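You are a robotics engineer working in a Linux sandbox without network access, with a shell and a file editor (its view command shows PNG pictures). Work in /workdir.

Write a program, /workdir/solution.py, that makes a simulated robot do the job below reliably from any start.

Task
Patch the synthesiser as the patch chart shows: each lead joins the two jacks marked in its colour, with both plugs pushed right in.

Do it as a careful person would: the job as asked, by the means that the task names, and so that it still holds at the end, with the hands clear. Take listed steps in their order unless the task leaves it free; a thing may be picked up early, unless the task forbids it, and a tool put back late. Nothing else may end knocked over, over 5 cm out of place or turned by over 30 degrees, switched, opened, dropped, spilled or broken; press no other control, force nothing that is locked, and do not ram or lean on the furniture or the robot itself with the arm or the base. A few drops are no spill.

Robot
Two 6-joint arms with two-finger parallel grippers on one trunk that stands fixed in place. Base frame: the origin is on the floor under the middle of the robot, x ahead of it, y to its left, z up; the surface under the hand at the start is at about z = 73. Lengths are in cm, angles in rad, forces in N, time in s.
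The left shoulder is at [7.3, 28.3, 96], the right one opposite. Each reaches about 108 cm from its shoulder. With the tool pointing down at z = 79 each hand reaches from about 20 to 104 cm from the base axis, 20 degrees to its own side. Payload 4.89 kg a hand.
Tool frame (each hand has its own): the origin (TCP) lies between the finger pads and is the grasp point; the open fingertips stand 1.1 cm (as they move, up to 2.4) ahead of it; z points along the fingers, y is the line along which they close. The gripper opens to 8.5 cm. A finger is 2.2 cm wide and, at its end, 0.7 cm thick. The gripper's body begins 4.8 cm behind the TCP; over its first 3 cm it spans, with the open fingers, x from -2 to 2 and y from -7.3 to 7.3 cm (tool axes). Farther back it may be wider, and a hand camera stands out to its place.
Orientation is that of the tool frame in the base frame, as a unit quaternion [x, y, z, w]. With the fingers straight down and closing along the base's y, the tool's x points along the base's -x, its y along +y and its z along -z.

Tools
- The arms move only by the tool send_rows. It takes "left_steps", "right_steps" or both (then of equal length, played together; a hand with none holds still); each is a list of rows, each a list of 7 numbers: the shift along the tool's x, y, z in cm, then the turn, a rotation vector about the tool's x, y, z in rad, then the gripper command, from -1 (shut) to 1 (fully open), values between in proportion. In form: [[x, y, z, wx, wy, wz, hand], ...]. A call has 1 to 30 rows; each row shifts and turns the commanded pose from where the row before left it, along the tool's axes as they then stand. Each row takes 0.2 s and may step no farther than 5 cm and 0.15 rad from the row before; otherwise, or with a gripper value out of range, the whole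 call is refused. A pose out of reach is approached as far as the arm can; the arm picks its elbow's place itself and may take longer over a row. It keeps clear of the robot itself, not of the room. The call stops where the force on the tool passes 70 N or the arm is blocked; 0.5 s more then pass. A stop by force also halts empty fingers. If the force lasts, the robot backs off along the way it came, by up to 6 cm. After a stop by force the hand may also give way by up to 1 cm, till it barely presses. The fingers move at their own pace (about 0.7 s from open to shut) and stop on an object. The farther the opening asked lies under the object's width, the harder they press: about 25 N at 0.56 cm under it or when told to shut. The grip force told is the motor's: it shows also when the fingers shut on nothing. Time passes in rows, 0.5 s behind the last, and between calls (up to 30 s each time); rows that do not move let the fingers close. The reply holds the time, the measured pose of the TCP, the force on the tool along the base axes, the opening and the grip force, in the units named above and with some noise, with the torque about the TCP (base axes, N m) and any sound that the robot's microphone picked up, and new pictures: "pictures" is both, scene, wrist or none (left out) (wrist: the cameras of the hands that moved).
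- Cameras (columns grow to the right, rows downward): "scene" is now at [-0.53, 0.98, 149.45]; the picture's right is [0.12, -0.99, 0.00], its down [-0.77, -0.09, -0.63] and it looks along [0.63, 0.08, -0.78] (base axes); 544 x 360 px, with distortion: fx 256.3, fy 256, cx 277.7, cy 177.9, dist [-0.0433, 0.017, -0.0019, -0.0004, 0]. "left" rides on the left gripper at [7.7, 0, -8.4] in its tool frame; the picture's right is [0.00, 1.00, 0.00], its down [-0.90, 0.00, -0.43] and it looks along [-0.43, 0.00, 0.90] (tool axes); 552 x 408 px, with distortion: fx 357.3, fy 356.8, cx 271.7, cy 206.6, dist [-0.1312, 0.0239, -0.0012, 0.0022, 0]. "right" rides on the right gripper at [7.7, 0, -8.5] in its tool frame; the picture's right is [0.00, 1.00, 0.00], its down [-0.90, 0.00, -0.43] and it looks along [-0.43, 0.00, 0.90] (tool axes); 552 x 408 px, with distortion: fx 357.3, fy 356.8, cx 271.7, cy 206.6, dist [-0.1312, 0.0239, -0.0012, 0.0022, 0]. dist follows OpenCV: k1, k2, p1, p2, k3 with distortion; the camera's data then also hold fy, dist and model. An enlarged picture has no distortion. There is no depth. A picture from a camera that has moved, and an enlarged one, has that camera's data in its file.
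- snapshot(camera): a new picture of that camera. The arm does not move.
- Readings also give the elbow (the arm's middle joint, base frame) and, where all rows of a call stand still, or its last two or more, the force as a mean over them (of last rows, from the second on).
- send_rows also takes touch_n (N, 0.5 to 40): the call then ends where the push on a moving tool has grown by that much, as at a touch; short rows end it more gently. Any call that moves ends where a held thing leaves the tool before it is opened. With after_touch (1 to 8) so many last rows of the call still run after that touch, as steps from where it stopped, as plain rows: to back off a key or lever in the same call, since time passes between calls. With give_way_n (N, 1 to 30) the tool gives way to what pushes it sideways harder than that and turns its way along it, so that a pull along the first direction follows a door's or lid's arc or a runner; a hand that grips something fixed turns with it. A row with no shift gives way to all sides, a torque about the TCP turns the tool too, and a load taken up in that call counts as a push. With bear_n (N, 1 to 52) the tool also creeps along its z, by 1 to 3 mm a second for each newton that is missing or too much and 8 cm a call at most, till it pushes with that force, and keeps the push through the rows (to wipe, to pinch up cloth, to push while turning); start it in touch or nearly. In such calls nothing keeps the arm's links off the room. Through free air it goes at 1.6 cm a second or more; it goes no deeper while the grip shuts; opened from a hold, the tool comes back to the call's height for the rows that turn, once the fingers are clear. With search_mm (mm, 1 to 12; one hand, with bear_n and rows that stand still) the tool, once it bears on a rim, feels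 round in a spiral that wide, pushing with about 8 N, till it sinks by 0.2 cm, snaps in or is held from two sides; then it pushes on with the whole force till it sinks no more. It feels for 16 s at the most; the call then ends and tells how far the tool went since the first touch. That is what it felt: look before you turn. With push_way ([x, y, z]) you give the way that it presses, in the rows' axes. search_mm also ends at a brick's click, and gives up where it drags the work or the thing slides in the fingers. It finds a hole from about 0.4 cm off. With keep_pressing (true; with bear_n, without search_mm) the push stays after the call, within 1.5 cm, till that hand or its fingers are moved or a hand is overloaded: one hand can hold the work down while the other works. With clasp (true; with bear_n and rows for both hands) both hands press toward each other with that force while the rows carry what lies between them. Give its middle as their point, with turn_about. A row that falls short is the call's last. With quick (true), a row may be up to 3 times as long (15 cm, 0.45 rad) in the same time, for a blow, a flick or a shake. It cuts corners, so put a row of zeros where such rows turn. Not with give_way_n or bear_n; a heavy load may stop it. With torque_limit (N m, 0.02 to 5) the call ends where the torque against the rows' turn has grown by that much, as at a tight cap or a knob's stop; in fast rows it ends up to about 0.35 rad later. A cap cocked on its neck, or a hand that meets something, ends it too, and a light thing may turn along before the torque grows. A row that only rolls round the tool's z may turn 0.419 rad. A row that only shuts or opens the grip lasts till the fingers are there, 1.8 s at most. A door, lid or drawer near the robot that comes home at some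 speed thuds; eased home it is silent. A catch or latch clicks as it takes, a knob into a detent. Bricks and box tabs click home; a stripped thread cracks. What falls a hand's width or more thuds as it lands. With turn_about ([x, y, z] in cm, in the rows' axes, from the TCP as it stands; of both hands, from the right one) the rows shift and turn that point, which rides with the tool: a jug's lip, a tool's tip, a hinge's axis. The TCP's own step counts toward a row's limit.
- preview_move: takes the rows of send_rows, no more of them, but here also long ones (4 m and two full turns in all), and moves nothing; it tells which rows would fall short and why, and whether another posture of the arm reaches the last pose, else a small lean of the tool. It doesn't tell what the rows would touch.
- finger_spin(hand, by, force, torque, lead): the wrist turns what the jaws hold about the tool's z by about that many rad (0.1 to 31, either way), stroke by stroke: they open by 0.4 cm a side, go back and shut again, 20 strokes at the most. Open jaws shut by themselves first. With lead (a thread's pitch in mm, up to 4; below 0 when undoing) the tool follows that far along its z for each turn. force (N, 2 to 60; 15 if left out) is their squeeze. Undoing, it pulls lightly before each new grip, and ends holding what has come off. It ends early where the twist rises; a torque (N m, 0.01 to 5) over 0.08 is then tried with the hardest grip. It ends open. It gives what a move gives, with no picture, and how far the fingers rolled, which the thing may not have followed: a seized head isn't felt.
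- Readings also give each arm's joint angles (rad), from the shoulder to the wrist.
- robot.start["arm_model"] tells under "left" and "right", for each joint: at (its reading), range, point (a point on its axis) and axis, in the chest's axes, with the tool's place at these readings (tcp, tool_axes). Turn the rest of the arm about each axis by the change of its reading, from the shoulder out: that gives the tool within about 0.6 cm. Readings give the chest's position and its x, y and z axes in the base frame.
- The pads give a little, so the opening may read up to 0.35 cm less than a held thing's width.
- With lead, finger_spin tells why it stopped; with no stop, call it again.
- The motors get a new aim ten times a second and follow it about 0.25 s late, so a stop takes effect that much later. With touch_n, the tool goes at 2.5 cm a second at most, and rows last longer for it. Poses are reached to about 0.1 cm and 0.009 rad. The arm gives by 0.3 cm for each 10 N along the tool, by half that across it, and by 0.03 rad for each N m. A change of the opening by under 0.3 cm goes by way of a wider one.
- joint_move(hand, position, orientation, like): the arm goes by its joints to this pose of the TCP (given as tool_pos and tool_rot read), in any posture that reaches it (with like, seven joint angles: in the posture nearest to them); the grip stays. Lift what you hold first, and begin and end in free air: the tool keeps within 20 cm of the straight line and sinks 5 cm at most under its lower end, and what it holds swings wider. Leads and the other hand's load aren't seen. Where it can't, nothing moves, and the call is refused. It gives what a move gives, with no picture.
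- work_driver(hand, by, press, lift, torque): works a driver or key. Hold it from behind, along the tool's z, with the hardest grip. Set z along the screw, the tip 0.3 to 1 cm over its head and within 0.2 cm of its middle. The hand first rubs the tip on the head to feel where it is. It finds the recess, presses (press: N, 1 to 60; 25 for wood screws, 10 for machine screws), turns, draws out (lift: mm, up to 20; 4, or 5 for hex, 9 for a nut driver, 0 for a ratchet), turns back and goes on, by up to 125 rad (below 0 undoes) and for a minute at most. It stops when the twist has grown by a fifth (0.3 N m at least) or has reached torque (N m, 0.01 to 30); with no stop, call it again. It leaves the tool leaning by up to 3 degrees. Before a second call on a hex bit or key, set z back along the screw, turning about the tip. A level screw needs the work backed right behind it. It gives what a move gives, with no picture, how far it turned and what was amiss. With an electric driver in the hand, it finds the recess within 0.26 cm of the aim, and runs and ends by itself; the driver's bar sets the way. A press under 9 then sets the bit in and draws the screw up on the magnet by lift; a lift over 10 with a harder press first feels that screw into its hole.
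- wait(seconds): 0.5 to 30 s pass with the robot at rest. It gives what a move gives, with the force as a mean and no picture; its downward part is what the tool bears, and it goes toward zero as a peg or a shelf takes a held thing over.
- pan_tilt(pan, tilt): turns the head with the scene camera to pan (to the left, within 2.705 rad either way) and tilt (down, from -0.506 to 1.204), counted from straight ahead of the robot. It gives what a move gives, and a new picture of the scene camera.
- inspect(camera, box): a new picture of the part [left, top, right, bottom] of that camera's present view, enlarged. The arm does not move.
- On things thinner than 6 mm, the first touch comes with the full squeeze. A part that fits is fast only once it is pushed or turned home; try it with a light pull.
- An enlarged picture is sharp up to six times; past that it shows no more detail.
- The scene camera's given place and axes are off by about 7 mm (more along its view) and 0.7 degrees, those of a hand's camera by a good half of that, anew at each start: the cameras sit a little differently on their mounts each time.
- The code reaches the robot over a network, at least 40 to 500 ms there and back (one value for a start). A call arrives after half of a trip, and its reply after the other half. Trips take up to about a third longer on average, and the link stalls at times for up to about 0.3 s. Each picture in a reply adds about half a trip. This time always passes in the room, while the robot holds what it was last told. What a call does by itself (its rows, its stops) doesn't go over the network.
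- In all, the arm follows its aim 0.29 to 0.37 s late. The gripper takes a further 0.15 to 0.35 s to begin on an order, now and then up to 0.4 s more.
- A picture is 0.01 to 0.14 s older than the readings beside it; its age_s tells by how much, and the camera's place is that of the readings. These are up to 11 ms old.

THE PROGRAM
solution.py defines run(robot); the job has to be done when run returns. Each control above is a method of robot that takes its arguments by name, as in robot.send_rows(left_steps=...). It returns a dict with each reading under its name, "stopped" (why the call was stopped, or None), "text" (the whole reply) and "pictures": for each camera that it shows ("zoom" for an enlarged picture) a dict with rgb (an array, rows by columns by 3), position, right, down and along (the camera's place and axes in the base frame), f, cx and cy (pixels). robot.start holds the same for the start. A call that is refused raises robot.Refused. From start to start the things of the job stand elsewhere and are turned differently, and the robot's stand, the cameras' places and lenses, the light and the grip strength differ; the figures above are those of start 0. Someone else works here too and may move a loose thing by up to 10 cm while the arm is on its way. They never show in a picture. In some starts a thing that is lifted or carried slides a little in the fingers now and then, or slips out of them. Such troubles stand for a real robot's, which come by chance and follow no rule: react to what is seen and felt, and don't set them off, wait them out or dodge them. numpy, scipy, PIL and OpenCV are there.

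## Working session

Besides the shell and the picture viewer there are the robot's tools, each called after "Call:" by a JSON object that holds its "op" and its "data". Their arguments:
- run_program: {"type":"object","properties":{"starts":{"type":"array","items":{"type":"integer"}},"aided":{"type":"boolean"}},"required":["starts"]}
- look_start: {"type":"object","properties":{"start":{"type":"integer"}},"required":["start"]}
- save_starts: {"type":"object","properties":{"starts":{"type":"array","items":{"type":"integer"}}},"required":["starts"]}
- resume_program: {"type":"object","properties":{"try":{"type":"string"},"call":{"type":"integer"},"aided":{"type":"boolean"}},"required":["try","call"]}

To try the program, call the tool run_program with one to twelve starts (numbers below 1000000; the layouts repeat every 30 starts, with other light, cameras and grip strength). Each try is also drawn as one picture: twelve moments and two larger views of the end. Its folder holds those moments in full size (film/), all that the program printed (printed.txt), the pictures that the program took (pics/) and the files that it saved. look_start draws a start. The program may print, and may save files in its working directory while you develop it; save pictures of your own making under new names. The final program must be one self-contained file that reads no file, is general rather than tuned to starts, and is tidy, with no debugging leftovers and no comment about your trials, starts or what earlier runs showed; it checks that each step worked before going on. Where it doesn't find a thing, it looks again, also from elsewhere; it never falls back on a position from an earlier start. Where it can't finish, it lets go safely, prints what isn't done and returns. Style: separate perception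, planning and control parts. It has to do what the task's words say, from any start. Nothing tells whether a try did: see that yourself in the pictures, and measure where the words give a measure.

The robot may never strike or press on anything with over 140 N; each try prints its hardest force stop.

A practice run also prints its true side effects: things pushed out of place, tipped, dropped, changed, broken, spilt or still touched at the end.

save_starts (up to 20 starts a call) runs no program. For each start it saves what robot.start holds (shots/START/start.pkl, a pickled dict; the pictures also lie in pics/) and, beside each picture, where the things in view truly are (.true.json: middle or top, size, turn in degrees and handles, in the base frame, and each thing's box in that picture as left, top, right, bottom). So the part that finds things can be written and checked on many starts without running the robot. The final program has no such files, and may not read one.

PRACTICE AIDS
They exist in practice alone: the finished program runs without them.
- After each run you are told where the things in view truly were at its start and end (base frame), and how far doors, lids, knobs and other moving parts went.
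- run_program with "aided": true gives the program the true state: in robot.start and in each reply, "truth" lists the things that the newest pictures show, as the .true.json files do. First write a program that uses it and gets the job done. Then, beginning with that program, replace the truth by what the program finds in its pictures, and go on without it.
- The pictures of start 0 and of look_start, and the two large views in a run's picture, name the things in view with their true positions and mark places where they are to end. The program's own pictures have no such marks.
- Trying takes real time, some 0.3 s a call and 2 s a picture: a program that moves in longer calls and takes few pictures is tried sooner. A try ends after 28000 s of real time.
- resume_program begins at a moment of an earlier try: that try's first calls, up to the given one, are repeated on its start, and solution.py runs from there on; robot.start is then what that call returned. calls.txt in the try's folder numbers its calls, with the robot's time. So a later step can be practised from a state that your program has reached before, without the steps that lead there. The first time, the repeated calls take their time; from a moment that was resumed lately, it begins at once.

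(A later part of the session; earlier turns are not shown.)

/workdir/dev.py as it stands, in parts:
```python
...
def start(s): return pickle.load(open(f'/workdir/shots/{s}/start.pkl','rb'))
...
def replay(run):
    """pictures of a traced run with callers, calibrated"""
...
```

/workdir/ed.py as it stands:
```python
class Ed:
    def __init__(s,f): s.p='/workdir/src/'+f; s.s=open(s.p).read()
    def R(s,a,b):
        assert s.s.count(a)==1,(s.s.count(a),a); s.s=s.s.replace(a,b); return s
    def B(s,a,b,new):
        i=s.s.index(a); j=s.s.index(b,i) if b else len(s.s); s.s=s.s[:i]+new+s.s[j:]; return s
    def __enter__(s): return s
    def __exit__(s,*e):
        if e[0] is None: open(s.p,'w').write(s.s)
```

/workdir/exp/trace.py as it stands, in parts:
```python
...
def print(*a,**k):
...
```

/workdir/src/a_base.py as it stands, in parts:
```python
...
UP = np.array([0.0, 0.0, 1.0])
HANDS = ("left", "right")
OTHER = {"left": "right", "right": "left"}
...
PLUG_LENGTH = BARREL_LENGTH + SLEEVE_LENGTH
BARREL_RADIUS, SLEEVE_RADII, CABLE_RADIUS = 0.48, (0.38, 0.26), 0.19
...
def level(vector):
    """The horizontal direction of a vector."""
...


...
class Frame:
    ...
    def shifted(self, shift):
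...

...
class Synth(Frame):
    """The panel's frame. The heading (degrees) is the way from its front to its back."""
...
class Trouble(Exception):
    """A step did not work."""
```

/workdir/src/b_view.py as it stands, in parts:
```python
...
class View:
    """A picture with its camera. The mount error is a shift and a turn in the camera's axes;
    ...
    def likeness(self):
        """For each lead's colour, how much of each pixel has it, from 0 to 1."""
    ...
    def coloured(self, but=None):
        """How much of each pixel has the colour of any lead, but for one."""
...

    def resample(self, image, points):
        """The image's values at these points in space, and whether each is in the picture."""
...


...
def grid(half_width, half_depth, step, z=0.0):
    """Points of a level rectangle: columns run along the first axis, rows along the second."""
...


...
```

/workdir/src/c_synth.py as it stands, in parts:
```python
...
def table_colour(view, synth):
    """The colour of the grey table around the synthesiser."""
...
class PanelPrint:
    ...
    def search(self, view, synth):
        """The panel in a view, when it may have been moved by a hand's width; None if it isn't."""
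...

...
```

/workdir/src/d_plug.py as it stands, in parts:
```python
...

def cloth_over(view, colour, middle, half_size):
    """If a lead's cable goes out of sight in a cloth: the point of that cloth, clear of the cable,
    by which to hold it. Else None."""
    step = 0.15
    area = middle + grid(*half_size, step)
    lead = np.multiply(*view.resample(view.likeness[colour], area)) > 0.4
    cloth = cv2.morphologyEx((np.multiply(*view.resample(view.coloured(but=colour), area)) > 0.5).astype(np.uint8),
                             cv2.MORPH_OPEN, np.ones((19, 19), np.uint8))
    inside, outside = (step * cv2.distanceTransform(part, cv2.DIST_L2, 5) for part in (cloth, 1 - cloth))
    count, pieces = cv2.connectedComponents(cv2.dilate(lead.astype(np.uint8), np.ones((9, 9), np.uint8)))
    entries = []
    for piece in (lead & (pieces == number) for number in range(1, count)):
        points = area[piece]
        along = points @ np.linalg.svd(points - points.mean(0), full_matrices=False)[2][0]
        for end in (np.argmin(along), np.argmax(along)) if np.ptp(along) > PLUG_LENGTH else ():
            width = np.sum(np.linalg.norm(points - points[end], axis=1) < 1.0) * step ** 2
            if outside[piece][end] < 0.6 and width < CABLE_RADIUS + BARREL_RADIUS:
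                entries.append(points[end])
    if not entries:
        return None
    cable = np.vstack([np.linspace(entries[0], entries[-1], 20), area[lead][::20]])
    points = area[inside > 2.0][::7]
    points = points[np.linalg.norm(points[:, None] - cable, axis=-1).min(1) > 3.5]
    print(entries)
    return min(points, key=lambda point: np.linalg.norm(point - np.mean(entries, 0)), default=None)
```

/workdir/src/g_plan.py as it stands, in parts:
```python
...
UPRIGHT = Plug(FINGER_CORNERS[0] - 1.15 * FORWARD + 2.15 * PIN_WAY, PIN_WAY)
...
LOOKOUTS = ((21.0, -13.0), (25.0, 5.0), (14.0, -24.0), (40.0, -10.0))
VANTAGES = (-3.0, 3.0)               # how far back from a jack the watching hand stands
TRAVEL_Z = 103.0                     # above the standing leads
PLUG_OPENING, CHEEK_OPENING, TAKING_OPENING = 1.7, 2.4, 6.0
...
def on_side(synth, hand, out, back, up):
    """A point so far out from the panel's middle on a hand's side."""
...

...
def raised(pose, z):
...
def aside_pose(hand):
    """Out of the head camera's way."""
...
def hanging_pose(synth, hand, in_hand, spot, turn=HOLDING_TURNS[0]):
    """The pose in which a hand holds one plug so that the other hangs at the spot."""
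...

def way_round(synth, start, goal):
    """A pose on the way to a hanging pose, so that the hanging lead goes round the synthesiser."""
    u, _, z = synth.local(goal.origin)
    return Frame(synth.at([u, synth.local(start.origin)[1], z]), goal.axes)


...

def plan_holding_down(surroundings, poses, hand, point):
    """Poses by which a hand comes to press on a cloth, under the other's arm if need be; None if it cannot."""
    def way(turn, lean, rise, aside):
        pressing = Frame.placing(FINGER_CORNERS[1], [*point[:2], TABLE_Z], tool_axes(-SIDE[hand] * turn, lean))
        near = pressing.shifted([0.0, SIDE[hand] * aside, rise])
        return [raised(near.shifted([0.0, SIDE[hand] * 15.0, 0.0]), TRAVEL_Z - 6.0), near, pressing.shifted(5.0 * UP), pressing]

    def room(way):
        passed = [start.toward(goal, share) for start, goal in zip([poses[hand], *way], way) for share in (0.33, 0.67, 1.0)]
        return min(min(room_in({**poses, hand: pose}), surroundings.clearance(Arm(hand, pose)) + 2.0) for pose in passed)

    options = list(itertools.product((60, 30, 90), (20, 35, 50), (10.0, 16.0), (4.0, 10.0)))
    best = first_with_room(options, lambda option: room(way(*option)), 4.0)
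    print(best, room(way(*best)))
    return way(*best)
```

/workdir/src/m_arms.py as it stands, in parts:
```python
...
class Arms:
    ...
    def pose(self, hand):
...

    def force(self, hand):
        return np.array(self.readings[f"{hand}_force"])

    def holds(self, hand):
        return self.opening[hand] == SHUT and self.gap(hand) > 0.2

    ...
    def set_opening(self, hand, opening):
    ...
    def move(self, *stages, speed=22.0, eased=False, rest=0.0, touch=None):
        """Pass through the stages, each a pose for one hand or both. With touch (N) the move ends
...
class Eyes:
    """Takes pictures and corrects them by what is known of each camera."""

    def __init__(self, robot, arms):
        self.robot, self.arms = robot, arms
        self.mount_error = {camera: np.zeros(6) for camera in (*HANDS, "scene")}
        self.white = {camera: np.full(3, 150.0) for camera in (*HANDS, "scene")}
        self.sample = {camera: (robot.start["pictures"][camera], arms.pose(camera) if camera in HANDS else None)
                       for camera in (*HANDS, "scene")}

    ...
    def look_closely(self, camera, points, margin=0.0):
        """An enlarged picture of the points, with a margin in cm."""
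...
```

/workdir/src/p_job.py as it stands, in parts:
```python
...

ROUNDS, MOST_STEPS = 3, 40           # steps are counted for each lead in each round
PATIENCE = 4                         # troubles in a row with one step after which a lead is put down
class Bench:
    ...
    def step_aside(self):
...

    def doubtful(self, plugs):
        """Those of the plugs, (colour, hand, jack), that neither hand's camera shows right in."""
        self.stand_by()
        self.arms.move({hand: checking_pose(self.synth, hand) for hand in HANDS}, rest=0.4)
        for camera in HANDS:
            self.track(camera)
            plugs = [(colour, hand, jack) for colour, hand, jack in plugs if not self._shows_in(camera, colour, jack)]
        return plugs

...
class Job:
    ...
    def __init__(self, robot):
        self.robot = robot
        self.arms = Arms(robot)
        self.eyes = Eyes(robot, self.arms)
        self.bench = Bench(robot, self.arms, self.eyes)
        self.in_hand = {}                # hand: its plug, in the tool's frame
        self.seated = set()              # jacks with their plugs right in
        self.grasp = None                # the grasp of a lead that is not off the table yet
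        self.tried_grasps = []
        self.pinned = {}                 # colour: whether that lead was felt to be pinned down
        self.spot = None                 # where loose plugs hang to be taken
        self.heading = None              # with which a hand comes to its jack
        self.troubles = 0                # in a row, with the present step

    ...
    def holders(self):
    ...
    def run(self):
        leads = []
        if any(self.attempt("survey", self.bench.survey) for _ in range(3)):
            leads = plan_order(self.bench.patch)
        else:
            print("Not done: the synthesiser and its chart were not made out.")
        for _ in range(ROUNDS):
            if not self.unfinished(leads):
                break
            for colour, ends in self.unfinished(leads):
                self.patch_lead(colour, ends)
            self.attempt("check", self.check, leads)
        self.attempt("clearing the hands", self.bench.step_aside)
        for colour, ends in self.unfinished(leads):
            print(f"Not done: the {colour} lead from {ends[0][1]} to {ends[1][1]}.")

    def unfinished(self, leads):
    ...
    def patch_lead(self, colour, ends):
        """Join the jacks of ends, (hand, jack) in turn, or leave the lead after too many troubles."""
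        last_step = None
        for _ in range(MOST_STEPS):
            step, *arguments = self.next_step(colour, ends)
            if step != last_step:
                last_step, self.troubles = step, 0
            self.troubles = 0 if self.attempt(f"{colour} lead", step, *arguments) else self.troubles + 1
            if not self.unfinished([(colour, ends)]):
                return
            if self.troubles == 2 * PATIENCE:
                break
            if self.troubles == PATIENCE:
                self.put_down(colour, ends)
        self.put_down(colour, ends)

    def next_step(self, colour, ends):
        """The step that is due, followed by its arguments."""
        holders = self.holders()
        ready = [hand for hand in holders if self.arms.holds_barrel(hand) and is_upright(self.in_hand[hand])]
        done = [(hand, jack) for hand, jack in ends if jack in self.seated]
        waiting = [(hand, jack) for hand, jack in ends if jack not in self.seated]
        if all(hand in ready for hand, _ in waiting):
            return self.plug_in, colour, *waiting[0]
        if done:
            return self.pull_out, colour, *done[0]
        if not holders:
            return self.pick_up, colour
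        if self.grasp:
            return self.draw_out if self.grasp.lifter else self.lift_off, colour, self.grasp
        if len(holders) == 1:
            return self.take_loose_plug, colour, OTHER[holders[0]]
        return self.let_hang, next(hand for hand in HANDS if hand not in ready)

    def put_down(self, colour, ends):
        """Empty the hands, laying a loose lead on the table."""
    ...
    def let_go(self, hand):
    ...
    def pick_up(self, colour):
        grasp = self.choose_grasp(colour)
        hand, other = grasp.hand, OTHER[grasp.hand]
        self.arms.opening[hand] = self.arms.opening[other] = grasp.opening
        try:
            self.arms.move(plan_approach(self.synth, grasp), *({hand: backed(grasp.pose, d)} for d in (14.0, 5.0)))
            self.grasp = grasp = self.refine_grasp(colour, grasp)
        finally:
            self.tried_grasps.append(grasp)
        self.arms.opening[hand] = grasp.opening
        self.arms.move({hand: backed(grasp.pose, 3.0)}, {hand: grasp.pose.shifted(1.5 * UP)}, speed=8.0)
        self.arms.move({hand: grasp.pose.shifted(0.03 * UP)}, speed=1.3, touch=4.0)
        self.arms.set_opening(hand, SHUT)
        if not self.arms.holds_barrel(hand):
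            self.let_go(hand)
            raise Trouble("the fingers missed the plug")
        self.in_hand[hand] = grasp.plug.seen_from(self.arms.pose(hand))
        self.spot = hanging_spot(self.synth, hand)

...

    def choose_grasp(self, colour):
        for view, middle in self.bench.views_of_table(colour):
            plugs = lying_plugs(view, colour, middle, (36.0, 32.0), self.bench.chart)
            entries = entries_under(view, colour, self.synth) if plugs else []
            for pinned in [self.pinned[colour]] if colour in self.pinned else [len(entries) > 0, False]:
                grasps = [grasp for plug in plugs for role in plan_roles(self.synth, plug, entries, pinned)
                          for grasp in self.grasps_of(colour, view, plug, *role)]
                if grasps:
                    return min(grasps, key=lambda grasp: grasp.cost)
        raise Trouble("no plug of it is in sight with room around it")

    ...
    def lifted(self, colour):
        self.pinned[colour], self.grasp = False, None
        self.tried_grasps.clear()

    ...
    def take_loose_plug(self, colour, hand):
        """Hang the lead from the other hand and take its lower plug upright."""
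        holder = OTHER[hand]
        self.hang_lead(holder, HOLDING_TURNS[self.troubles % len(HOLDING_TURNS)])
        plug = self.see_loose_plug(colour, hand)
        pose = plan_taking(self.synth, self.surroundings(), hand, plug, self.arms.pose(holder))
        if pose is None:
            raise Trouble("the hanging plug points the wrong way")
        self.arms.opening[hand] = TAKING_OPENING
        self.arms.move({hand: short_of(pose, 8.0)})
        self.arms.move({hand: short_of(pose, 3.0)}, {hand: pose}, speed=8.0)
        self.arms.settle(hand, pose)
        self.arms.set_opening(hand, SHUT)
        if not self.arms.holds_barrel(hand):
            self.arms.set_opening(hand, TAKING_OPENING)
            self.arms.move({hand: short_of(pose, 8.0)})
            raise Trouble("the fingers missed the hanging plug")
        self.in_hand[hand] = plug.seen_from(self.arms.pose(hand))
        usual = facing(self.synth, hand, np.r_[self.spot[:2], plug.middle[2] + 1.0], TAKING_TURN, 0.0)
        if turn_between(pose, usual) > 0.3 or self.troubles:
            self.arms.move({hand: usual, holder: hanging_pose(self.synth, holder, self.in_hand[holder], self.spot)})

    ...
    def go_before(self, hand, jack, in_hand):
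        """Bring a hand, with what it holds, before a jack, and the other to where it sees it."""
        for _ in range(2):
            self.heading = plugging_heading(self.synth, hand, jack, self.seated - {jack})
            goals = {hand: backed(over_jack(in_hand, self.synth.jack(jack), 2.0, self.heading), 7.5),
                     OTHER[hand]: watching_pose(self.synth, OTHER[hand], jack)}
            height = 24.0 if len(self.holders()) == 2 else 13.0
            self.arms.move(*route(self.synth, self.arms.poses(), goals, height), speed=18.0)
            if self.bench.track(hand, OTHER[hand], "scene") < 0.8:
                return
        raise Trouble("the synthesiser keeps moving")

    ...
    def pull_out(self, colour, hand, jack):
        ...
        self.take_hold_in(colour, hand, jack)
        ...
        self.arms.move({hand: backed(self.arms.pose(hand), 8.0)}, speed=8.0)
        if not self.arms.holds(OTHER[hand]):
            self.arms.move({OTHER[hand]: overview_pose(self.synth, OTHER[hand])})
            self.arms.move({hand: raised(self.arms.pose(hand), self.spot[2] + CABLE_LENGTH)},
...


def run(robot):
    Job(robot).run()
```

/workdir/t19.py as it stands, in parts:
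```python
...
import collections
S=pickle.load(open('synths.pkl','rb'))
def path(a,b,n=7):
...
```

```bash
cd /workdir; grep -h -B1 '!!' runs/024*/trace.txt runs/025*/trace.txt runs/026_start{41,48,56,58,59}/trace.txt | grep -v -e cpu -e '^--' -e step_aside | cut -c1-210 | head -70; cat runs/027*/printed.txt; grep -A14 "grasp yellow" runs/026_start57/trace.txt | cut -c1-200 | head -20;  grep -B8 -A3 "TEST DROP right" runs/026_start57/trace.txt | cut -c1-200
```

```text
[127  259.4]    enter 5 L [55.75, 10.64, 82.17] F[-1.4, 0.0, 0.4] g1.01 stopped in row 5 (left hand): TOUCH
[127  259.4] !! search left
[207  422.6]    enter 5 L [51.66, 10.17, 82.29] F[-0.2, 0.6, 0.2] g0.96 stopped in row 5 (left hand): TOUCH
[207  422.6] !! search left
[272  572.1]    enter 5 L [57.11, -0.83, 82.36] F[-2.7, 0.4, 0.1] g1.0 stopped in row 5 (left hand): TOUCH
[272  572.1] !! search left
[345  724.7]    enter 4 R [58.63, -14.91, 82.29] F[1.0, 0.5, -0.2] g0.98 stopped in row 4 (right hand): TOUCH
[345  724.7] !! search right
[361  755.0]    enter 4 L [52.13, 2.17, 82.17] F[-0.9, 1.8, -0.5] g1.0 stopped in row 4 (left hand): TOUCH
[361  755.0] !! search left
[ 63  115.2]    enter 5 L [48.46, 17.92, 82.55] F[0.0, -0.4, 1.3] g0.99 stopped in row 5 (left hand): TOUCH
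[ 63  115.2] !! search left
[128  247.2]    enter 5 L [48.06, 21.08, 82.39] F[0.5, 0.4, 0.6] g1.02 stopped in row 4 (left hand): TOUCH
[128  247.2] !! search left
[261  507.0]    enter 5 L [48.9, 10.0, 82.26] F[-1.1, -0.2, 0.0] g0.99 stopped in row 5 (left hand): TOUCH
[261  507.0] !! search left
[336  653.6]    enter 5 L [44.19, 13.04, 82.62] F[-0.3, 0.0, 0.9] g1.02 stopped in row 5 (left hand): TOUCH
[336  653.6] !! search left
[ 74  115.3]    enter 5 R [56.13, 11.21, 82.16] F[-0.2, -0.6, -0.8] g1.0 stopped in row 5 (right hand): TOUCH
[ 74  115.3] !! search right
[127  210.2]    enter 5 L [56.59, 19.91, 82.43] F[-0.1, 0.1, 1.0] g1.01 stopped in row 5 (left hand): TOUCH
[127  210.2] !! search left
[209  345.0]    enter 5 L [52.12, 19.84, 82.23] F[-0.4, -0.1, -1.3] g1.01 stopped in row 5 (left hand): TOUCH
[209  345.0] !! search left
[350  597.8]    enter 5 R [55.62, -5.73, 82.16] F[-0.6, 0.0, 0.5] g1.02 stopped in row 5 (right hand): TOUCH
[350  597.8] !! search right
[366  621.6]    enter 4 L [51.74, 12.12, 82.27] F[-1.2, 0.3, 0.6] g0.99 stopped in row 4 (left hand): TOUCH
[366  621.6] !! search left
[ 60  103.2]    enter 5 L [59.54, 7.5, 82.34] F[-0.8, 0.0, -0.3] g1.02 stopped in row 5 (left hand): TOUCH
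[ 60  103.2] !! search left
[ 76  130.0]    enter 4 R [57.19, 2.64, 82.42] F[0.2, 0.3, -0.4] g1.0 stopped in row 4 (right hand): TOUCH
[ 76  130.0] !! search right
[125  235.3]    enter 5 L [60.91, 10.6, 82.51] F[-0.5, 0.2, -0.2] g1.0 stopped in row 5 (left hand): TOUCH
[125  235.3] !! search left
[203  375.5]    enter 5 L [56.85, 12.39, 82.4] F[1.4, -0.2, -0.1] g0.99 stopped in row 5 (left hand): TOUCH
[203  375.5] !! search left
[339  614.5]    enter 5 L [53.67, 4.85, 82.48] F[0.3, 0.1, 1.7] g1.01 stopped in row 5 (left hand): TOUCH
[339  614.5] !! search left
[ 57   99.6]    enter 5 L [73.45, 7.99, 82.49] F[-1.0, -1.3, 0.3] g1.01 stopped in row 5 (left hand): TOUCH
[ 57   99.6] !! search left
[121  213.6]    enter 4 L [74.15, 11.32, 82.43] F[0.0, 0.8, 0.5] g1.0 stopped in row 4 (left hand): TOUCH
[121  213.6] !! search left
[196  344.5]    enter 5 L [69.8, 12.12, 82.47] F[-0.9, 0.5, 0.6] g1.01 stopped in row 5 (left hand): TOUCH
[196  344.5] !! search left
[263  469.0]    enter 5 L [72.17, -0.06, 82.39] F[2.4, -0.7, -0.4] g1.01 stopped in row 5 (left hand): TOUCH
[263  469.0] !! search left
[337  596.0]    enter 5 L [68.15, 4.32, 82.46] F[-1.2, 1.2, 0.1] g1.01 stopped in row 5 (left hand): TOUCH
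[337  596.0] !! search left
[ 61  107.6]    enter 5 L [53.33, 12.28, 82.82] F[0.3, -0.8, 0.9] g0.99 stopped in row 5 (left hand): TOUCH
[ 61  107.6] !! search left
[285  540.8]    enter 5 R [46.88, -0.3, 82.64] F[0.5, 0.1, 0.3] g0.99 stopped in row 5 (right hand): TOUCH
[285  540.8] !! search right
[368  707.9]    enter 5 L [48.3, 8.02, 82.37] F[-0.8, -0.1, 0.9] g0.99 stopped in row 5 (left hand): TOUCH
[368  707.9] !! search left
[389  741.6]    plug_in 4 L [43.6, 9.46, 88.33] F[-0.7, 0.3, 1.0] g1.0 
[389  741.6] !! yellow lead: the plug does not go right in
[ 79  143.9]    enter 5 L [62.5, 14.29, 82.15] F[-1.0, 0.5, 0.5] g1.02 stopped in row 5 (left hand): TOUCH
[ 79  143.9] !! search left
[145  263.1]    enter 5 L [62.12, 17.67, 82.34] F[-0.4, -0.1, 0.9] g0.99 stopped in row 5 (left hand): TOUCH
[145  263.1] !! search left
[217  393.8]    enter 5 L [57.62, 17.38, 82.28] F[0.9, 1.3, 1.1] g1.01 stopped in row 5 (left hand): TOUCH
[217  393.8] !! search left
[364  658.6]    enter 5 L [58.37, 9.22, 82.28] F[-1.1, 1.0, 0.7] g1.01 stopped in row 5 (left hand): TOUCH
[364  658.6] !! search left
[129  210.8]    enter 5 L [49.16, 15.75, 82.26] F[-0.5, 0.4, -0.4] g0.99 stopped in row 5 (left hand): TOUCH
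[129  210.8] !! search left
[198  329.1]    enter 5 R [49.21, -0.67, 82.24] F[0.2, 1.0, 0.7] g1.02 stopped in row 5 (right hand): TOUCH
[198  329.1] !! search right
[213  351.6]    enter 5 L [45.0, 15.63, 82.34] F[-3.3, -0.4, 0.4] g0.98 stopped in row 5 (left hand): TOUCH
[213  351.6] !! search left
[300  455.0] grasp yellow right left 5.5 [-12.92 -18.68  -2.37] z [ 0.26  0.01 -0.97] 2.4 -0.41
[301  459.6]    pick_up 16 L [72.1, 22.94, 99.91] F[-0.5, -0.7, 0.0] g2.41 R [44.87, 15.76, 80.33] F[0.3, 0.8, 0.1] g2.41 
[302  459.6]    refine_grasp inspect {'camera': 'right', 'box': [184, 120, 355, 291]}
[302  459.6] fit resting_plug 1 yellow [45.44 15.76 73.46] [-1.   -0.01 -0.  ] moved [ 0.1  -0.06 -0.02] ag 0.980 err [ 0.14  0.07 -0.04] tilt 89.9/90
[303  461.6]    pick_up 3 R [46.48, 15.75, 77.08] F[-0.8, -0.6, -0.4] g2.41 
[304  463.5]    pick_up 6 R [46.56, 15.58, 75.65] F[0.6, -0.2, 0.2] g2.41 
[305  464.9]    pick_up 1 R [46.56, 15.58, 75.63] F[0.7, -0.1, -0.6] g0.98 
[305  464.9] > draw_out yellow
[306  465.8]    draw_out 1 R [46.43, 15.76, 75.99] F[-0.9, 0.1, -0.5] g0.98 
[307  467.8]    grip_cheek 6 L [68.55, 15.31, 87.38] F[0.0, 0.2, -0.3] g2.35 
[308  467.8]    track snapshot {'camera': 'left'}
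[308  467.8] track True 0.10 [62.2  -0.57 77.98] -11.37
[309  469.7]    grip_cheek 4 L [69.15, 14.64, 81.34] F[0.4, 0.2, -0.8] g2.4 
[310  470.7]    settle 1 L [68.86, 14.93, 81.36] F[-0.1, -0.4, 0.2] g2.4 
[311  471.6]    settle 1 L [68.85, 15.04, 81.24] F[0.6, -1.3, -0.6] g2.4 
[319  482.1] track True 0.01 [62.19 -0.58 77.98] -11.37
[320  484.1]    grip_cheek 4 L [68.79, 15.31, 81.31] F[1.0, 0.5, 1.0] g2.41 
[321  485.0]    settle 1 L [68.87, 15.0, 81.17] F[-0.7, -0.7, 1.1] g2.41 
[322  487.0]    grip_cheek 5 L [68.88, 14.98, 80.41] F[-0.7, 0.4, 0.5] g2.41 stopped in row 5 (left hand): TOUCH
[323  488.6]    grip_cheek 1 L [68.85, 14.77, 80.43] F[0.8, -5.7, 1.6] g1.21 
[324  491.7]    draw_out 12 L [68.62, 13.25, 85.53] F[-2.0, -2.7, -14.4] g1.21 
[325  498.5]    draw_out 30 R [46.99, 10.63, 89.7] F[-0.4, 0.5, -0.9] g0.98 
[326  503.6]    draw_out 22 R [47.35, 6.95, 99.76] F[-0.3, -0.4, -0.5] g0.98 
[326  503.6] !! TEST DROP right ['draw_out', 'w'] 52 80
[327  505.6]    draw_out 3 R [47.37, 6.95, 99.75] F[0.1, -1.1, -0.9] g2.96  heard: thud
[328  506.9]    draw_out 1 R [47.36, 6.95, 99.79] F[0.0, 0.3, 0.3] g0.01 
[329  509.9]    set_down 10 L [68.96, 14.88, 81.08] F[-2.9, -7.0, -14.8] g1.21  heard: thud, thud
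```

```bash
cd /workdir; for f in runs/024*/trace.txt runs/025*/trace.txt runs/026_start{41,48,56,58,59}/trace.txt; do grep -v -e '!! search' -e '!! cpu' $f | grep -B1 '!!' | grep -v '^--' | cut -c1-200 | sed "s/^/$(basename $(dirname $f) | cut -c10-) /"; done; cat runs/027*/printed.txt; grep -A7 "^\[311" runs/026_start57/trace.txt | cut -c1-160
```

```text
5 [389  741.6]    plug_in 4 L [43.6, 9.46, 88.33] F[-0.7, 0.3, 1.0] g1.0 
5 [389  741.6] !! yellow lead: the plug does not go right in
42 [ 77  138.4]    plug_in 4 R [56.98, -2.35, 91.29] F[-0.1, 0.2, -0.4] g0.98 
42 [ 77  138.4] !! red lead: the plug has slid in the fingers
53 [282  578.9]    plug_in 4 R [55.1, 0.04, 91.31] F[-1.0, 0.5, -0.1] g1.02 
53 [282  578.9] !! blue lead: the plug has slid in the fingers
53 [288  589.6]    take_hold_in 2 L [55.38, 7.63, 87.73] F[0.0, -0.3, -0.3] g1.69 
53 [288  589.6] !! blue lead: no plug of it is in FILTER CUTOFF
53 [295  601.0]    see_closely inspect {'camera': 'left', 'box': [187, 155, 353, 321]}
53 [295  601.0] !! blue lead: the hanging plug is out of sight
53 [297  604.6]      TEXT left hand out of reach, approached as far as the arm can: row 4 (row 4: the arm would meet the other arm; short by 1.2 cm and 0.105 rad)
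53 [297  604.6] !! blue lead: the right hand fell short of its goal
53 [371  749.0]    plug_in 4 R [55.49, 0.02, 88.46] F[0.1, -1.3, 1.1] g1.02 
53 [371  749.0] !! blue lead: the pin is not in the jack
41 [199  315.2]    go_before 11 L [52.89, 16.32, 101.99] F[0.2, 0.0, 0.0] g0.99 R [54.29, 3.68, 102.05] F[0.3, 0.8, -0.6] g0.99 
41 [199  315.2] !! TEST DROP left ['go_before', 'plug_in'] 11 15
41 [201  318.3]    go_before 1 L [52.9, 16.32, 101.99] F[-0.5, 0.8, 0.1] g0.01 
41 [201  318.3] !! purple lead: the move stopped: test drop
48 [252  395.9]    leave_cheek 6 R [66.49, -12.15, 99.81] F[0.0, 0.0, -0.7] g2.42 
48 [252  395.9] !! blue lead: the move stopped: stopped in row 16 (right hand): the held thing left the tool; the commanded pose is now the measured one
48 [285  444.5]    plug_in 2 L [59.17, 14.93, 86.84] F[-0.2, 0.6, 1.3] g0.99 
48 [285  444.5] !! TEST DROP left ['plug_in', 'w'] 2 6
48 [287  447.6]    plug_in 1 L [59.17, 14.93, 86.83] F[-0.5, -0.4, 0.2] g0.0 
48 [287  447.6] !! blue lead: the move stopped: test drop
48 [356  559.7]    leave_cheek 5 L [68.42, 37.56, 100.21] F[0.5, 0.3, 0.4] g2.4 
48 [356  559.7] !! yellow lead: the move stopped: stopped in row 16 (left hand): the held thing left the tool; the commanded pose is now the measured one
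48 [406  625.6]    plug_in 5 L [57.42, 17.76, 84.65] F[-0.2, 0.0, 0.0] g0.98 
48 [406  625.6] !! TEST DROP left ['plug_in', 'w'] 5 6
48 [408  628.5]    plug_in 1 L [57.41, 17.77, 84.67] F[-0.8, -0.3, 0.0] g0.27 
48 [408  628.5] !! yellow lead: the move stopped: test drop
48 [421  646.1]    let_hang 2 L [58.99, 12.61, 97.45] F[0.9, 0.2, 0.2] g0.27 R [55.56, -0.76, 90.29] F[-0.1, 0.7, -0.6] g1.03 
48 [421  646.1] !! TEST DROP right ['let_hang', 'w'] 2 17
48 [423  649.6]    let_hang 1 R [55.55, -0.76, 90.29] F[0.2, 0.4, 0.3] g0.01 
48 [423  649.6] !! yellow lead: the move stopped: test drop
56 [308  490.2]    leave_cheek 5 L [75.76, 24.48, 99.96] F[0.5, 0.1, -0.6] g2.39 
56 [308  490.2] !! yellow lead: the move stopped: stopped in row 12 (left hand): the held thing left the tool; the commanded pose is now the measured one
58 [187  321.4]    go_before 3 L [52.22, -9.09, 114.58] F[0.2, 0.6, -0.5] g0.99 R [53.13, -17.77, 98.47] F[0.4, 1.0, -0.9] g0.98 
58 [187  321.4] !! TEST DROP right ['go_before', 'plug_in'] 3 16
58 [189  324.9]    go_before 1 R [53.11, -17.74, 98.48] F[-0.3, 0.1, -0.4] g0.23 
58 [189  324.9] !! purple lead: the move stopped: test drop
59 [ 56   85.3]    plug_in 2 L [60.15, 18.35, 87.14] F[0.3, 0.2, -0.4] g0.97 
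59 [ 56   85.3] !! TEST DROP left ['plug_in', 'w'] 2 6
59 [ 58   88.5]    plug_in 1 L [60.14, 18.34, 87.14] F[0.2, -1.1, -0.2] g0.0 
59 [ 58   88.5] !! red lead: the move stopped: test drop
59 [ 60   93.0]    hang_lead 13 R [57.93, 27.75, 113.48] F[1.0, -17.3, -40.4] g0.99 
59 [ 60   93.0] !! red lead: the right hand fell short of its goal
59 [ 65   99.4]    see_closely inspect {'camera': 'left', 'box': [93, 162, 249, 318]}
59 [ 65   99.4] !! red lead: the hanging plug is out of sight
59 [ 67  104.5]      TEXT right hand out of reach, approached as far as the arm can: row 13 (row 13: joint 3 at its end (1 is at the shoulder); short by 0.4 cm and 0.07 rad)
59 [ 67  104.5] !! red lead: the right hand fell short of its goal
[311  471.6]    settle 1 L [68.85, 15.04, 81.24] F[0.6, -1.3, -0.6] g2.4 
[312  472.6]    settle 1 L [68.95, 14.94, 81.31] F[0.8, -0.7, -0.5] g2.4 
[313  474.4]    grip_cheek 6 L [69.05, 14.95, 80.76] F[-0.1, -0.3, 1.3] g2.4 stopped in row 6 (left hand): TOUCH
[314  475.8]    grip_cheek 1 L [69.04, 14.94, 80.8] F[-0.6, -1.6, 1.9] g0.0 
[315  477.1]    leave_cheek 1 L [69.06, 14.97, 80.72] F[1.1, 0.0, 0.3] g2.33 
[316  479.1]    leave_cheek 6 L [71.86, 22.83, 100.02] F[0.1, 0.3, 0.5] g2.41 
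[316  479.1] !! yellow lead: the fingers missed the cheek of the synthesiser
[317  480.1]    attempt wait {'seconds': 0.5}
```

```bash
cd /workdir; for s in 48 56; do grep -B9 "!! .*left the tool" runs/026_start$s/trace.txt | cut -c1-170; done; grep -A32 "^\[ 58 .*!!" runs/026_start59/trace.txt | cut -c1-200; grep -h set_down runs/02[45]*/trace.txt | grep -c TOUCH;  grep -h set_down runs/02[45]*/trace.txt | wc -l
```

```text
[244  370.4]    draw_out 30 L [46.54, -0.05, 90.2] F[0.0, -0.7, -0.5] g1.02 
[245  377.0]    draw_out 30 L [47.23, 4.62, 104.49] F[-0.1, 0.2, -1.1] g1.02 
[246  379.6]    draw_out 18 L [47.55, 5.69, 108.3] F[0.0, 0.2, 0.1] g1.02 stopped in row 10 (left hand): TOUCH
[247  380.9]    draw_out 3 L [47.46, 5.71, 104.22] F[0.3, -0.7, 0.2] g1.02 
[248  383.1]    draw_out 8 R [65.66, -0.9, 88.51] F[-2.4, 1.3, -13.9] g1.19 
[249  388.1]    draw_out 22 L [41.1, 7.26, 112.81] F[0.1, -0.4, -0.7] g1.02 
[250  392.6]    set_down 16 R [65.74, -3.59, 82.04] F[-0.2, -0.8, 0.3] g0.0 stopped in row 16 (right hand): the held thing left the tool
[251  394.0]    leave_cheek 1 R [65.76, -3.6, 81.93] F[0.4, 0.5, -0.5] g2.42 
[252  395.9]    leave_cheek 6 R [66.49, -12.15, 99.81] F[0.0, 0.0, -0.7] g2.42 
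[252  395.9] !! blue lead: the move stopped: stopped in row 16 (right hand): the held thing left the tool; the commanded pose is now the measured one
--
[348  534.7]    draw_out 30 R [45.54, 19.62, 89.91] F[-0.8, -0.3, -0.9] g0.98 
[349  541.3]    draw_out 30 R [46.76, 15.07, 103.95] F[0.8, 0.0, -0.8] g0.98 
[350  544.0]    draw_out 19 R [47.24, 13.71, 107.6] F[1.4, 1.0, -5.9] g0.98 stopped in row 11 (right hand): TOUCH
[351  545.3]    draw_out 3 R [47.16, 13.67, 103.63] F[0.1, -0.6, 0.3] g0.98 
[352  547.5]    draw_out 8 L [66.7, 26.54, 88.45] F[-0.3, -4.1, -15.5] g1.18 
[353  552.8]    draw_out 23 R [41.52, 17.37, 113.08] F[0.1, 0.2, -0.4] g0.98 
[354  556.7]    set_down 16 L [66.98, 29.01, 82.42] F[1.0, -0.4, -0.4] g0.0 stopped in row 16 (left hand): the held thing left the tool
[355  558.1]    leave_cheek 1 L [66.99, 29.02, 82.37] F[-1.3, 0.4, -0.5] g2.4 
[356  559.7]    leave_cheek 5 L [68.42, 37.56, 100.21] F[0.5, 0.3, 0.4] g2.4 
[356  559.7] !! yellow lead: the move stopped: stopped in row 16 (left hand): the held thing left the tool; the commanded pose is now the measured one
[300  476.1] track True 0.07 [68.53 -0.03 77.94] -4.93
[301  478.1]    grip_cheek 4 L [73.34, 16.28, 81.03] F[0.4, 0.0, 0.4] g2.36 
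[302  479.0]    settle 1 L [73.55, 16.29, 81.27] F[-0.2, 0.0, 0.9] g2.36 
[303  479.9]    settle 1 L [73.44, 16.19, 81.24] F[0.5, 0.8, -0.4] g2.36 
[304  482.2]    grip_cheek 6 L [73.37, 16.17, 80.42] F[-1.0, 0.1, 0.8] g2.36 stopped in row 6 (left hand): TOUCH
[305  483.7]    grip_cheek 1 L [73.34, 16.02, 80.42] F[-0.5, -3.4, 2.4] g1.22 
[306  487.1]    draw_out 12 L [73.35, 14.7, 85.58] F[0.7, 0.2, -0.1] g0.01 stopped in row 12 (left hand): the held thing left the tool
[307  488.5]    leave_cheek 1 L [73.35, 14.7, 85.58] F[0.4, -0.5, 0.3] g2.39 
[308  490.2]    leave_cheek 5 L [75.76, 24.48, 99.96] F[0.5, 0.1, -0.6] g2.39 
[308  490.2] !! yellow lead: the move stopped: stopped in row 12 (left hand): the held thing left the tool; the commanded pose is now the measured one
[ 58   88.5] !! red lead: the move stopped: test drop
[ 59   89.6]    attempt wait {'seconds': 0.5}
[ 59   89.6] > take_loose_plug red left
[ 60   93.0]    hang_lead 13 R [57.93, 27.75, 113.48] F[1.0, -17.3, -40.4] g0.99 
[ 60   93.0] !! red lead: the right hand fell short of its goal
[ 61   94.2]    attempt wait {'seconds': 0.5}
[ 61   94.2] > take_loose_plug red left
[ 62   97.0]    hang_lead 10 R [61.86, 25.9, 115.81] F[-4.5, -16.9, -41.0] g0.99 
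[ 63   99.4]    find_loose_plug 8 L [50.83, 36.42, 95.06] F[-0.1, 0.3, 0.9] g8.53 
[ 64   99.4]    find_loose_plug snapshot {'camera': 'left'}
[ 65   99.4]    see_closely inspect {'camera': 'left', 'box': [93, 162, 249, 318]}
[ 65   99.4] !! red lead: the hanging plug is out of sight
[ 66  101.1]    attempt wait {'seconds': 0.5}
[ 66  101.1] > take_loose_plug red left
[ 67  104.5]    hang_lead 18 R [62.16, 31.07, 115.99] F[-0.1, 0.0, 0.0] g0.99 
[ 67  104.5]      TEXT right hand out of reach, approached as far as the arm can: row 13 (row 13: joint 3 at its end (1 is at the shoulder); short by 0.4 cm and 0.07 rad)
[ 67  104.5] !! red lead: the right hand fell short of its goal
[ 68  105.6]    attempt wait {'seconds': 0.5}
[ 68  105.6] > take_loose_plug red left
[ 69  108.1]    hang_lead 8 R [57.74, 28.16, 115.89] F[-0.1, 0.2, 0.3] g0.99 
[ 70  109.7]    find_loose_plug 4 L [51.27, 37.44, 96.78] F[-0.7, 0.9, -0.4] g8.53 
[ 71  109.7]    find_loose_plug snapshot {'camera': 'left'}
[ 72  109.7]    see_closely inspect {'camera': 'left', 'box': [126, 99, 280, 253]}
[ 72  109.7] fit see_closely 1 red [59.47 30.08 86.16] [ 0.    0.05 -1.  ] moved [ 0.13 -0.01  0.04] ag 0.998 err [ 0.57 -0.18 -0.34] tilt 3.0/5
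[ 73  111.7]    watch_till_still wait {'seconds': 0.7}
[ 74  111.7]    see_closely inspect {'camera': 'left', 'box': [132, 105, 272, 245]}
[ 74  111.7] fit see_closely 1 red [59.18 29.99 86.15] [-0.02  0.05 -1.  ] moved [-0.05  0.15  0.14] ag 0.998 err [ 0.5  -0.17 -0.35] tilt 3.3/5
[ 75  113.3]    watch_till_still wait {'seconds': 0.7}
[ 76  113.3]    see_closely inspect {'camera': 'left', 'box': [128, 102, 269, 244]}
[ 76  113.3] fit see_closely 1 red [59.19 29.99 86.14] [-0.03  0.06 -1.  ] moved [-0.75  0.45  0.57] ag 0.998 err [ 0.53 -0.18 -0.36] tilt 4.0/5
[ 77  115.2]    see_loose_plug 4 L [53.29, 36.81, 91.35] F[-0.1, -0.5, -0.4] g8.53 
[ 78  115.2]    see_closely inspect {'camera': 'left', 'box': [167, 146, 380, 358]}
[ 78  115.2] fit see_closely 1 red [58.73 30.   86.39] [ 0.09 -0.04 -1.  ] moved [-0.27  0.47  0.09] ag 0.999 err [ 0.13 -0.06 -0.11] tilt 5.6/4
21
42
```

```bash
cd /workdir; python3 - <<'E'
from ed import Ed
with Ed('d_plug.py') as e:
    e.B('def cloth_over',None,'''def broad_parts(mask, width):
    """The parts of a mask that are at least so many samples wide."""
    return cv2.morphologyEx(mask.astype(np.uint8), cv2.MORPH_OPEN, np.ones((width, width), np.uint8)) > 0


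def entry_into_cloth(view, colour, middle, half_size):
    """A point at which a lead's cable goes out of sight at the edge of a cloth, or None."""
    step = 0.15
    area = middle + grid(*half_size, step)
    lead = np.multiply(*view.resample(view.likeness[colour], area)) > 0.4
    cloth = broad_parts(np.multiply(*view.resample(view.coloured(but=colour), area)) > 0.5, 19)
    from_cloth = step * cv2.distanceTransform((~cloth).astype(np.uint8), cv2.DIST_L2, 5)
    count, pieces = cv2.connectedComponents(cv2.dilate(lead.astype(np.uint8), np.ones((9, 9), np.uint8)))
    for piece in (lead & (pieces == number) for number in range(1, count)):
        points = area[piece]
        along = points @ np.linalg.svd(points - points.mean(0), full_matrices=False)[2][0]
        for end in (np.argmin(along), np.argmax(along)) if np.ptp(along) > PLUG_LENGTH else ():
            width = np.sum(np.linalg.norm(points - points[end], axis=1) < 1.0) * step ** 2
            if from_cloth[piece][end] < 0.6 and width < CABLE_RADIUS + BARREL_RADIUS:
                return points[end]
    return None


def cloth_has_moved(before, after, colour, near):
    """Whether the outline of a cloth near a point differs between two views from one place."""
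    area = near + grid(20.0, 20.0, 0.15)
    was, now = (broad_parts(np.multiply(*view.resample(view.coloured(but=colour), area)) > 0.5, 19)
                for view in (before, after))
    return broad_parts(was != now, 7).any()
''')
with Ed('g_plan.py') as e:
    e.B('\n\ndef plan_holding_down',None,'')
    e.R('''def way_round(''','''def raising_pose(synth, hand, out):
    """Holding a lead clear above the panel, so far out on the hand's side."""
    return hanging_pose(synth, hand, UPRIGHT, on_side(synth, hand, out, 0.0, 13.0))


def way_round(''')
    e.R('''TRAVEL_Z = 103.0 ''','''RAISING_PLACES = (0.0, -9.0, 9.0)    # out from the panel's middle: where a lead is raised off the panel
TUG_LENGTH = 3.5                     # how far a lead is drawn to see whether a cloth comes along
TRAVEL_Z = 103.0 ''')
with Ed('p_job.py') as e:
    e.R('ROUNDS, MOST_STEPS = 3, 40','ROUNDS, MOST_STEPS = 3, 30')
    e.R('''    def doubtful(self''','''    def view_from_head(self, point):
        self.step_aside()
        return self.eyes.look_closely("scene", [point], 22.0)

    def doubtful(self''')
    e.R('''        self.spot = None ''','''        self.caught = {}                 # colour: whether that lead was seen to drag a cloth
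        self.on_panel = False            # whether a loose end of the present lead may lie on the panel
        self.spot = None ''')
    e.R('''            if not self.unfinished(leads):
                break
            for colour, ends in self.unfinished(leads):
''','''            due = [(colour, ends) for colour, ends in self.unfinished(leads) if not self.caught.get(colour)]
            if not due:
                break
            for colour, ends in due:
''')
    e.R('''            if not self.unfinished([(colour, ends)]):
                return
            if self.troubles == 2 * PATIENCE:
                break
            if self.troubles == PATIENCE:
                self.put_down(colour, ends)
''','''            if not self.unfinished([(colour, ends)]) or self.caught.get(colour):
                break
            if self.troubles >= PATIENCE:
                if not self.holders():
                    break
                self.put_down(colour, ends)
''')
    e.R('''        if len(holders) == 1:
            return self.take_loose''','''        if len(holders) == 1 and self.on_panel:
            return self.raise_off_panel, holders[0]
        if len(holders) == 1:
            return self.take_loose''')
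    e.R('''        grasp = self.choose_grasp(colour)
        hand, other''','''        grasp, entry = self.choose_grasp(colour)
        if entry is None or colour in self.caught:
            self.grip_lying(colour, grasp)
        else:
            self.tug(colour, grasp, entry)

    def tug(self, colour, grasp, entry):
        """Draw a lead a little way from where it enters a cloth, and see whether the cloth comes along."""
        before = self.bench.view_from_head(entry)
        self.grip_lying(colour, grasp)
        clear = self.grasp.pose.shifted(0.4 * UP)
        self.arms.move({grasp.hand: clear}, {grasp.hand: clear.shifted(TUG_LENGTH * level(grasp.plug.tip - entry))},
                       speed=2.5, touch=5.0)
        self.let_go(grasp.hand)
        self.caught[colour] = cloth_has_moved(before, self.bench.view_from_head(entry), colour, entry)
        if self.caught[colour]:
            raise Trouble("it is caught in a cloth, which it would drag along")

    def grip_lying(self, colour, grasp):
        hand, other''')
    e.R('''    def choose_grasp(self, colour):
''','''    def choose_grasp(self, colour):
        """The best grasp of a lying lead, and the point, if any, at which the lead enters a cloth."""
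''')
    e.R('''middle, (36.0, 32.0), self.bench.chart)''','''middle, LOOKOUT_HALF, self.bench.chart)''')
    e.R('''                    return min(grasps, key=lambda grasp: grasp.cost)
''','''                    entry = entry_into_cloth(view, colour, middle, LOOKOUT_HALF)
                    return min(grasps, key=lambda grasp: grasp.cost), entry
''')
    e.R('''self.pinned[colour], self.grasp = False, None''','''self.pinned[colour], self.on_panel, self.grasp = False, False, None''')
    e.R('''        self.arms.set_opening(hand, TAKING_OPENING)
        release =''','''        self.on_panel = False
        self.arms.set_opening(hand, TAKING_OPENING)
        release =''')
    e.R('''to where it sees it."""
''','''to where it sees it."""
        self.on_panel = True
''')
    e.B('''        if not self.arms.holds(OTHER[hand]):
            self.arms.move({OTHER''','\n\ndef run(robot)','''
    def raise_off_panel(self, hand):
        """Raise a lead whose other plug has fallen, feeling whether that has caught on something."""
        self.arms.move({each: raised(self.arms.pose(each), TRAVEL_Z - 6.0) for each in HANDS},
                       {OTHER[hand]: aside_pose(OTHER[hand])}, speed=14.0)
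        goal = raising_pose(self.synth, hand, RAISING_PLACES[self.troubles % len(RAISING_PLACES)])
        if self.arms.move({hand: goal.shifted(-14.0 * UP)}, {hand: goal}, speed=2.5, touch=7.0):
            self.arms.move({hand: self.arms.pose(hand).shifted(-4.0 * UP)}, speed=8.0)
            raise Trouble("its loose end has caught on something")
        self.on_panel = False
''')
with Ed('g_plan.py') as e:
    e.R('''VANTAGES = (''','''LOOKOUT_HALF = (36.0, 32.0)          # half the size of what is searched from there
VANTAGES = (''')
with Ed('m_arms.py') as e:
    e.B('    def force(self','    def holds(self','')
E
cat > t22.py <<'E'
from dev import *
for run in sorted(glob.glob('runs/026_*')):
    run=run[5:]
    L,sy,view,tool=replay(run); out=[]; seen=set()
    for e in L:
        for a in e['after']:
            m=re.search(r'\] grasp (\w+)',a)
            if m and m[1] not in seen:
                seen.add(m[1]); v=view(e); mid=np.r_[on_side(sy,e['cam'],21,2,0)[:2],73.48]
                out.append((m[1][0],entry_into_cloth(v,m[1],mid,LOOKOUT_HALF)))
    print(run,out)
# start pictures of the right hand in all layouts
S=pickle.load(open('synths.pkl','rb'))
for s in range(30):
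    sy=Synth(*S[s]); p=start(s)['pictures']['right']; v=View(p); v=View(p,white=table_colour(v,sy))
    r=[(c,entry_into_cloth(v,c,np.r_[on_side(sy,'right',21,2,0)[:2],73.48],LOOKOUT_HALF)) for c in('green','blue','purple')]
    r=[x for x in r if x[1] is not None]
    if r: print(s,r)
E
OMP_NUM_THREADS=1 python3 t22.py; ls runs/027_start60/pics | head -150 | grep -v json | tr '\n' ' '
```

```text
026_start41 [('r', None), ('g', None), ('p', None), ('b', None), ('y', None)]
026_start48 [('r', None), ('g', None), ('p', None), ('b', None), ('y', None)]
026_start54 [('r', None), ('g', None), ('p', array([ 46.47, -34.96,  73.48])), ('b', None), ('y', None)]
026_start55 [('r', None), ('g', None), ('p', array([ 56.4 , -38.07,  73.48])), ('b', None), ('y', None)]
026_start56 [('r', None), ('g', None), ('p', None), ('b', None), ('y', None)]
026_start57 [('r', None), ('g', None), ('p', None), ('b', None), ('y', None)]
026_start58 [('r', None), ('g', None), ('p', None), ('b', None), ('y', None)]
026_start59 [('r', None), ('g', None), ('p', None), ('b', None), ('y', None)]
0 [('purple', array([ 67.3 , -33.96,  73.48]))]
20 [('purple', array([ 44.12, -30.96,  73.48]))]
24 [('purple', array([ 55.93, -32.01,  73.48]))]
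25 [('purple', array([ 55.74, -38.27,  73.48]))]
000_left.png 000_right.png 000_scene.png 002_scene.png 003_scene.png 004_zoom.png 006_left.png 007_right.png 010_left.png 011_right.png 013_left.png 014_right.png 017_left.png 019_zoom.png 034_right.png 035_zoom.png 038_zoom.png 040_zoom.png 054_left.png 055_zoom.png 058_zoom.png 060_zoom.png 069_left.png 071_left.png 072_zoom.png 073_zoom.png 082_zoom.png 087_right.png 090_right.png 091_zoom.png 092_zoom.png 098_zoom.png 103_right.png 106_zoom.png 117_left.png 118_zoom.png 120_zoom.png 122_zoom.png 135_right.png 137_zoom.png 139_zoom.png 141_zoom.png 148_left.png 150_left.png 151_zoom.png 152_zoom.png 160_zoom.png 165_right.png 167_right.png 168_zoom.png 169_zoom.png 174_zoom.png 178_right.png 180_zoom.png 191_left.png 192_zoom.png 195_zoom.png 197_zoom.png 206_right.png 207_zoom.png 209_zoom.png 211_zoom.png 220_right.png 222_right.png 223_zoom.png 224_zoom.png 226_zoom.png 233_zoom.png 237_left.png 239_left.png 240_zoom.png 241_zoom.png 246_zoom.png 250_right.png 251_left.png 
```

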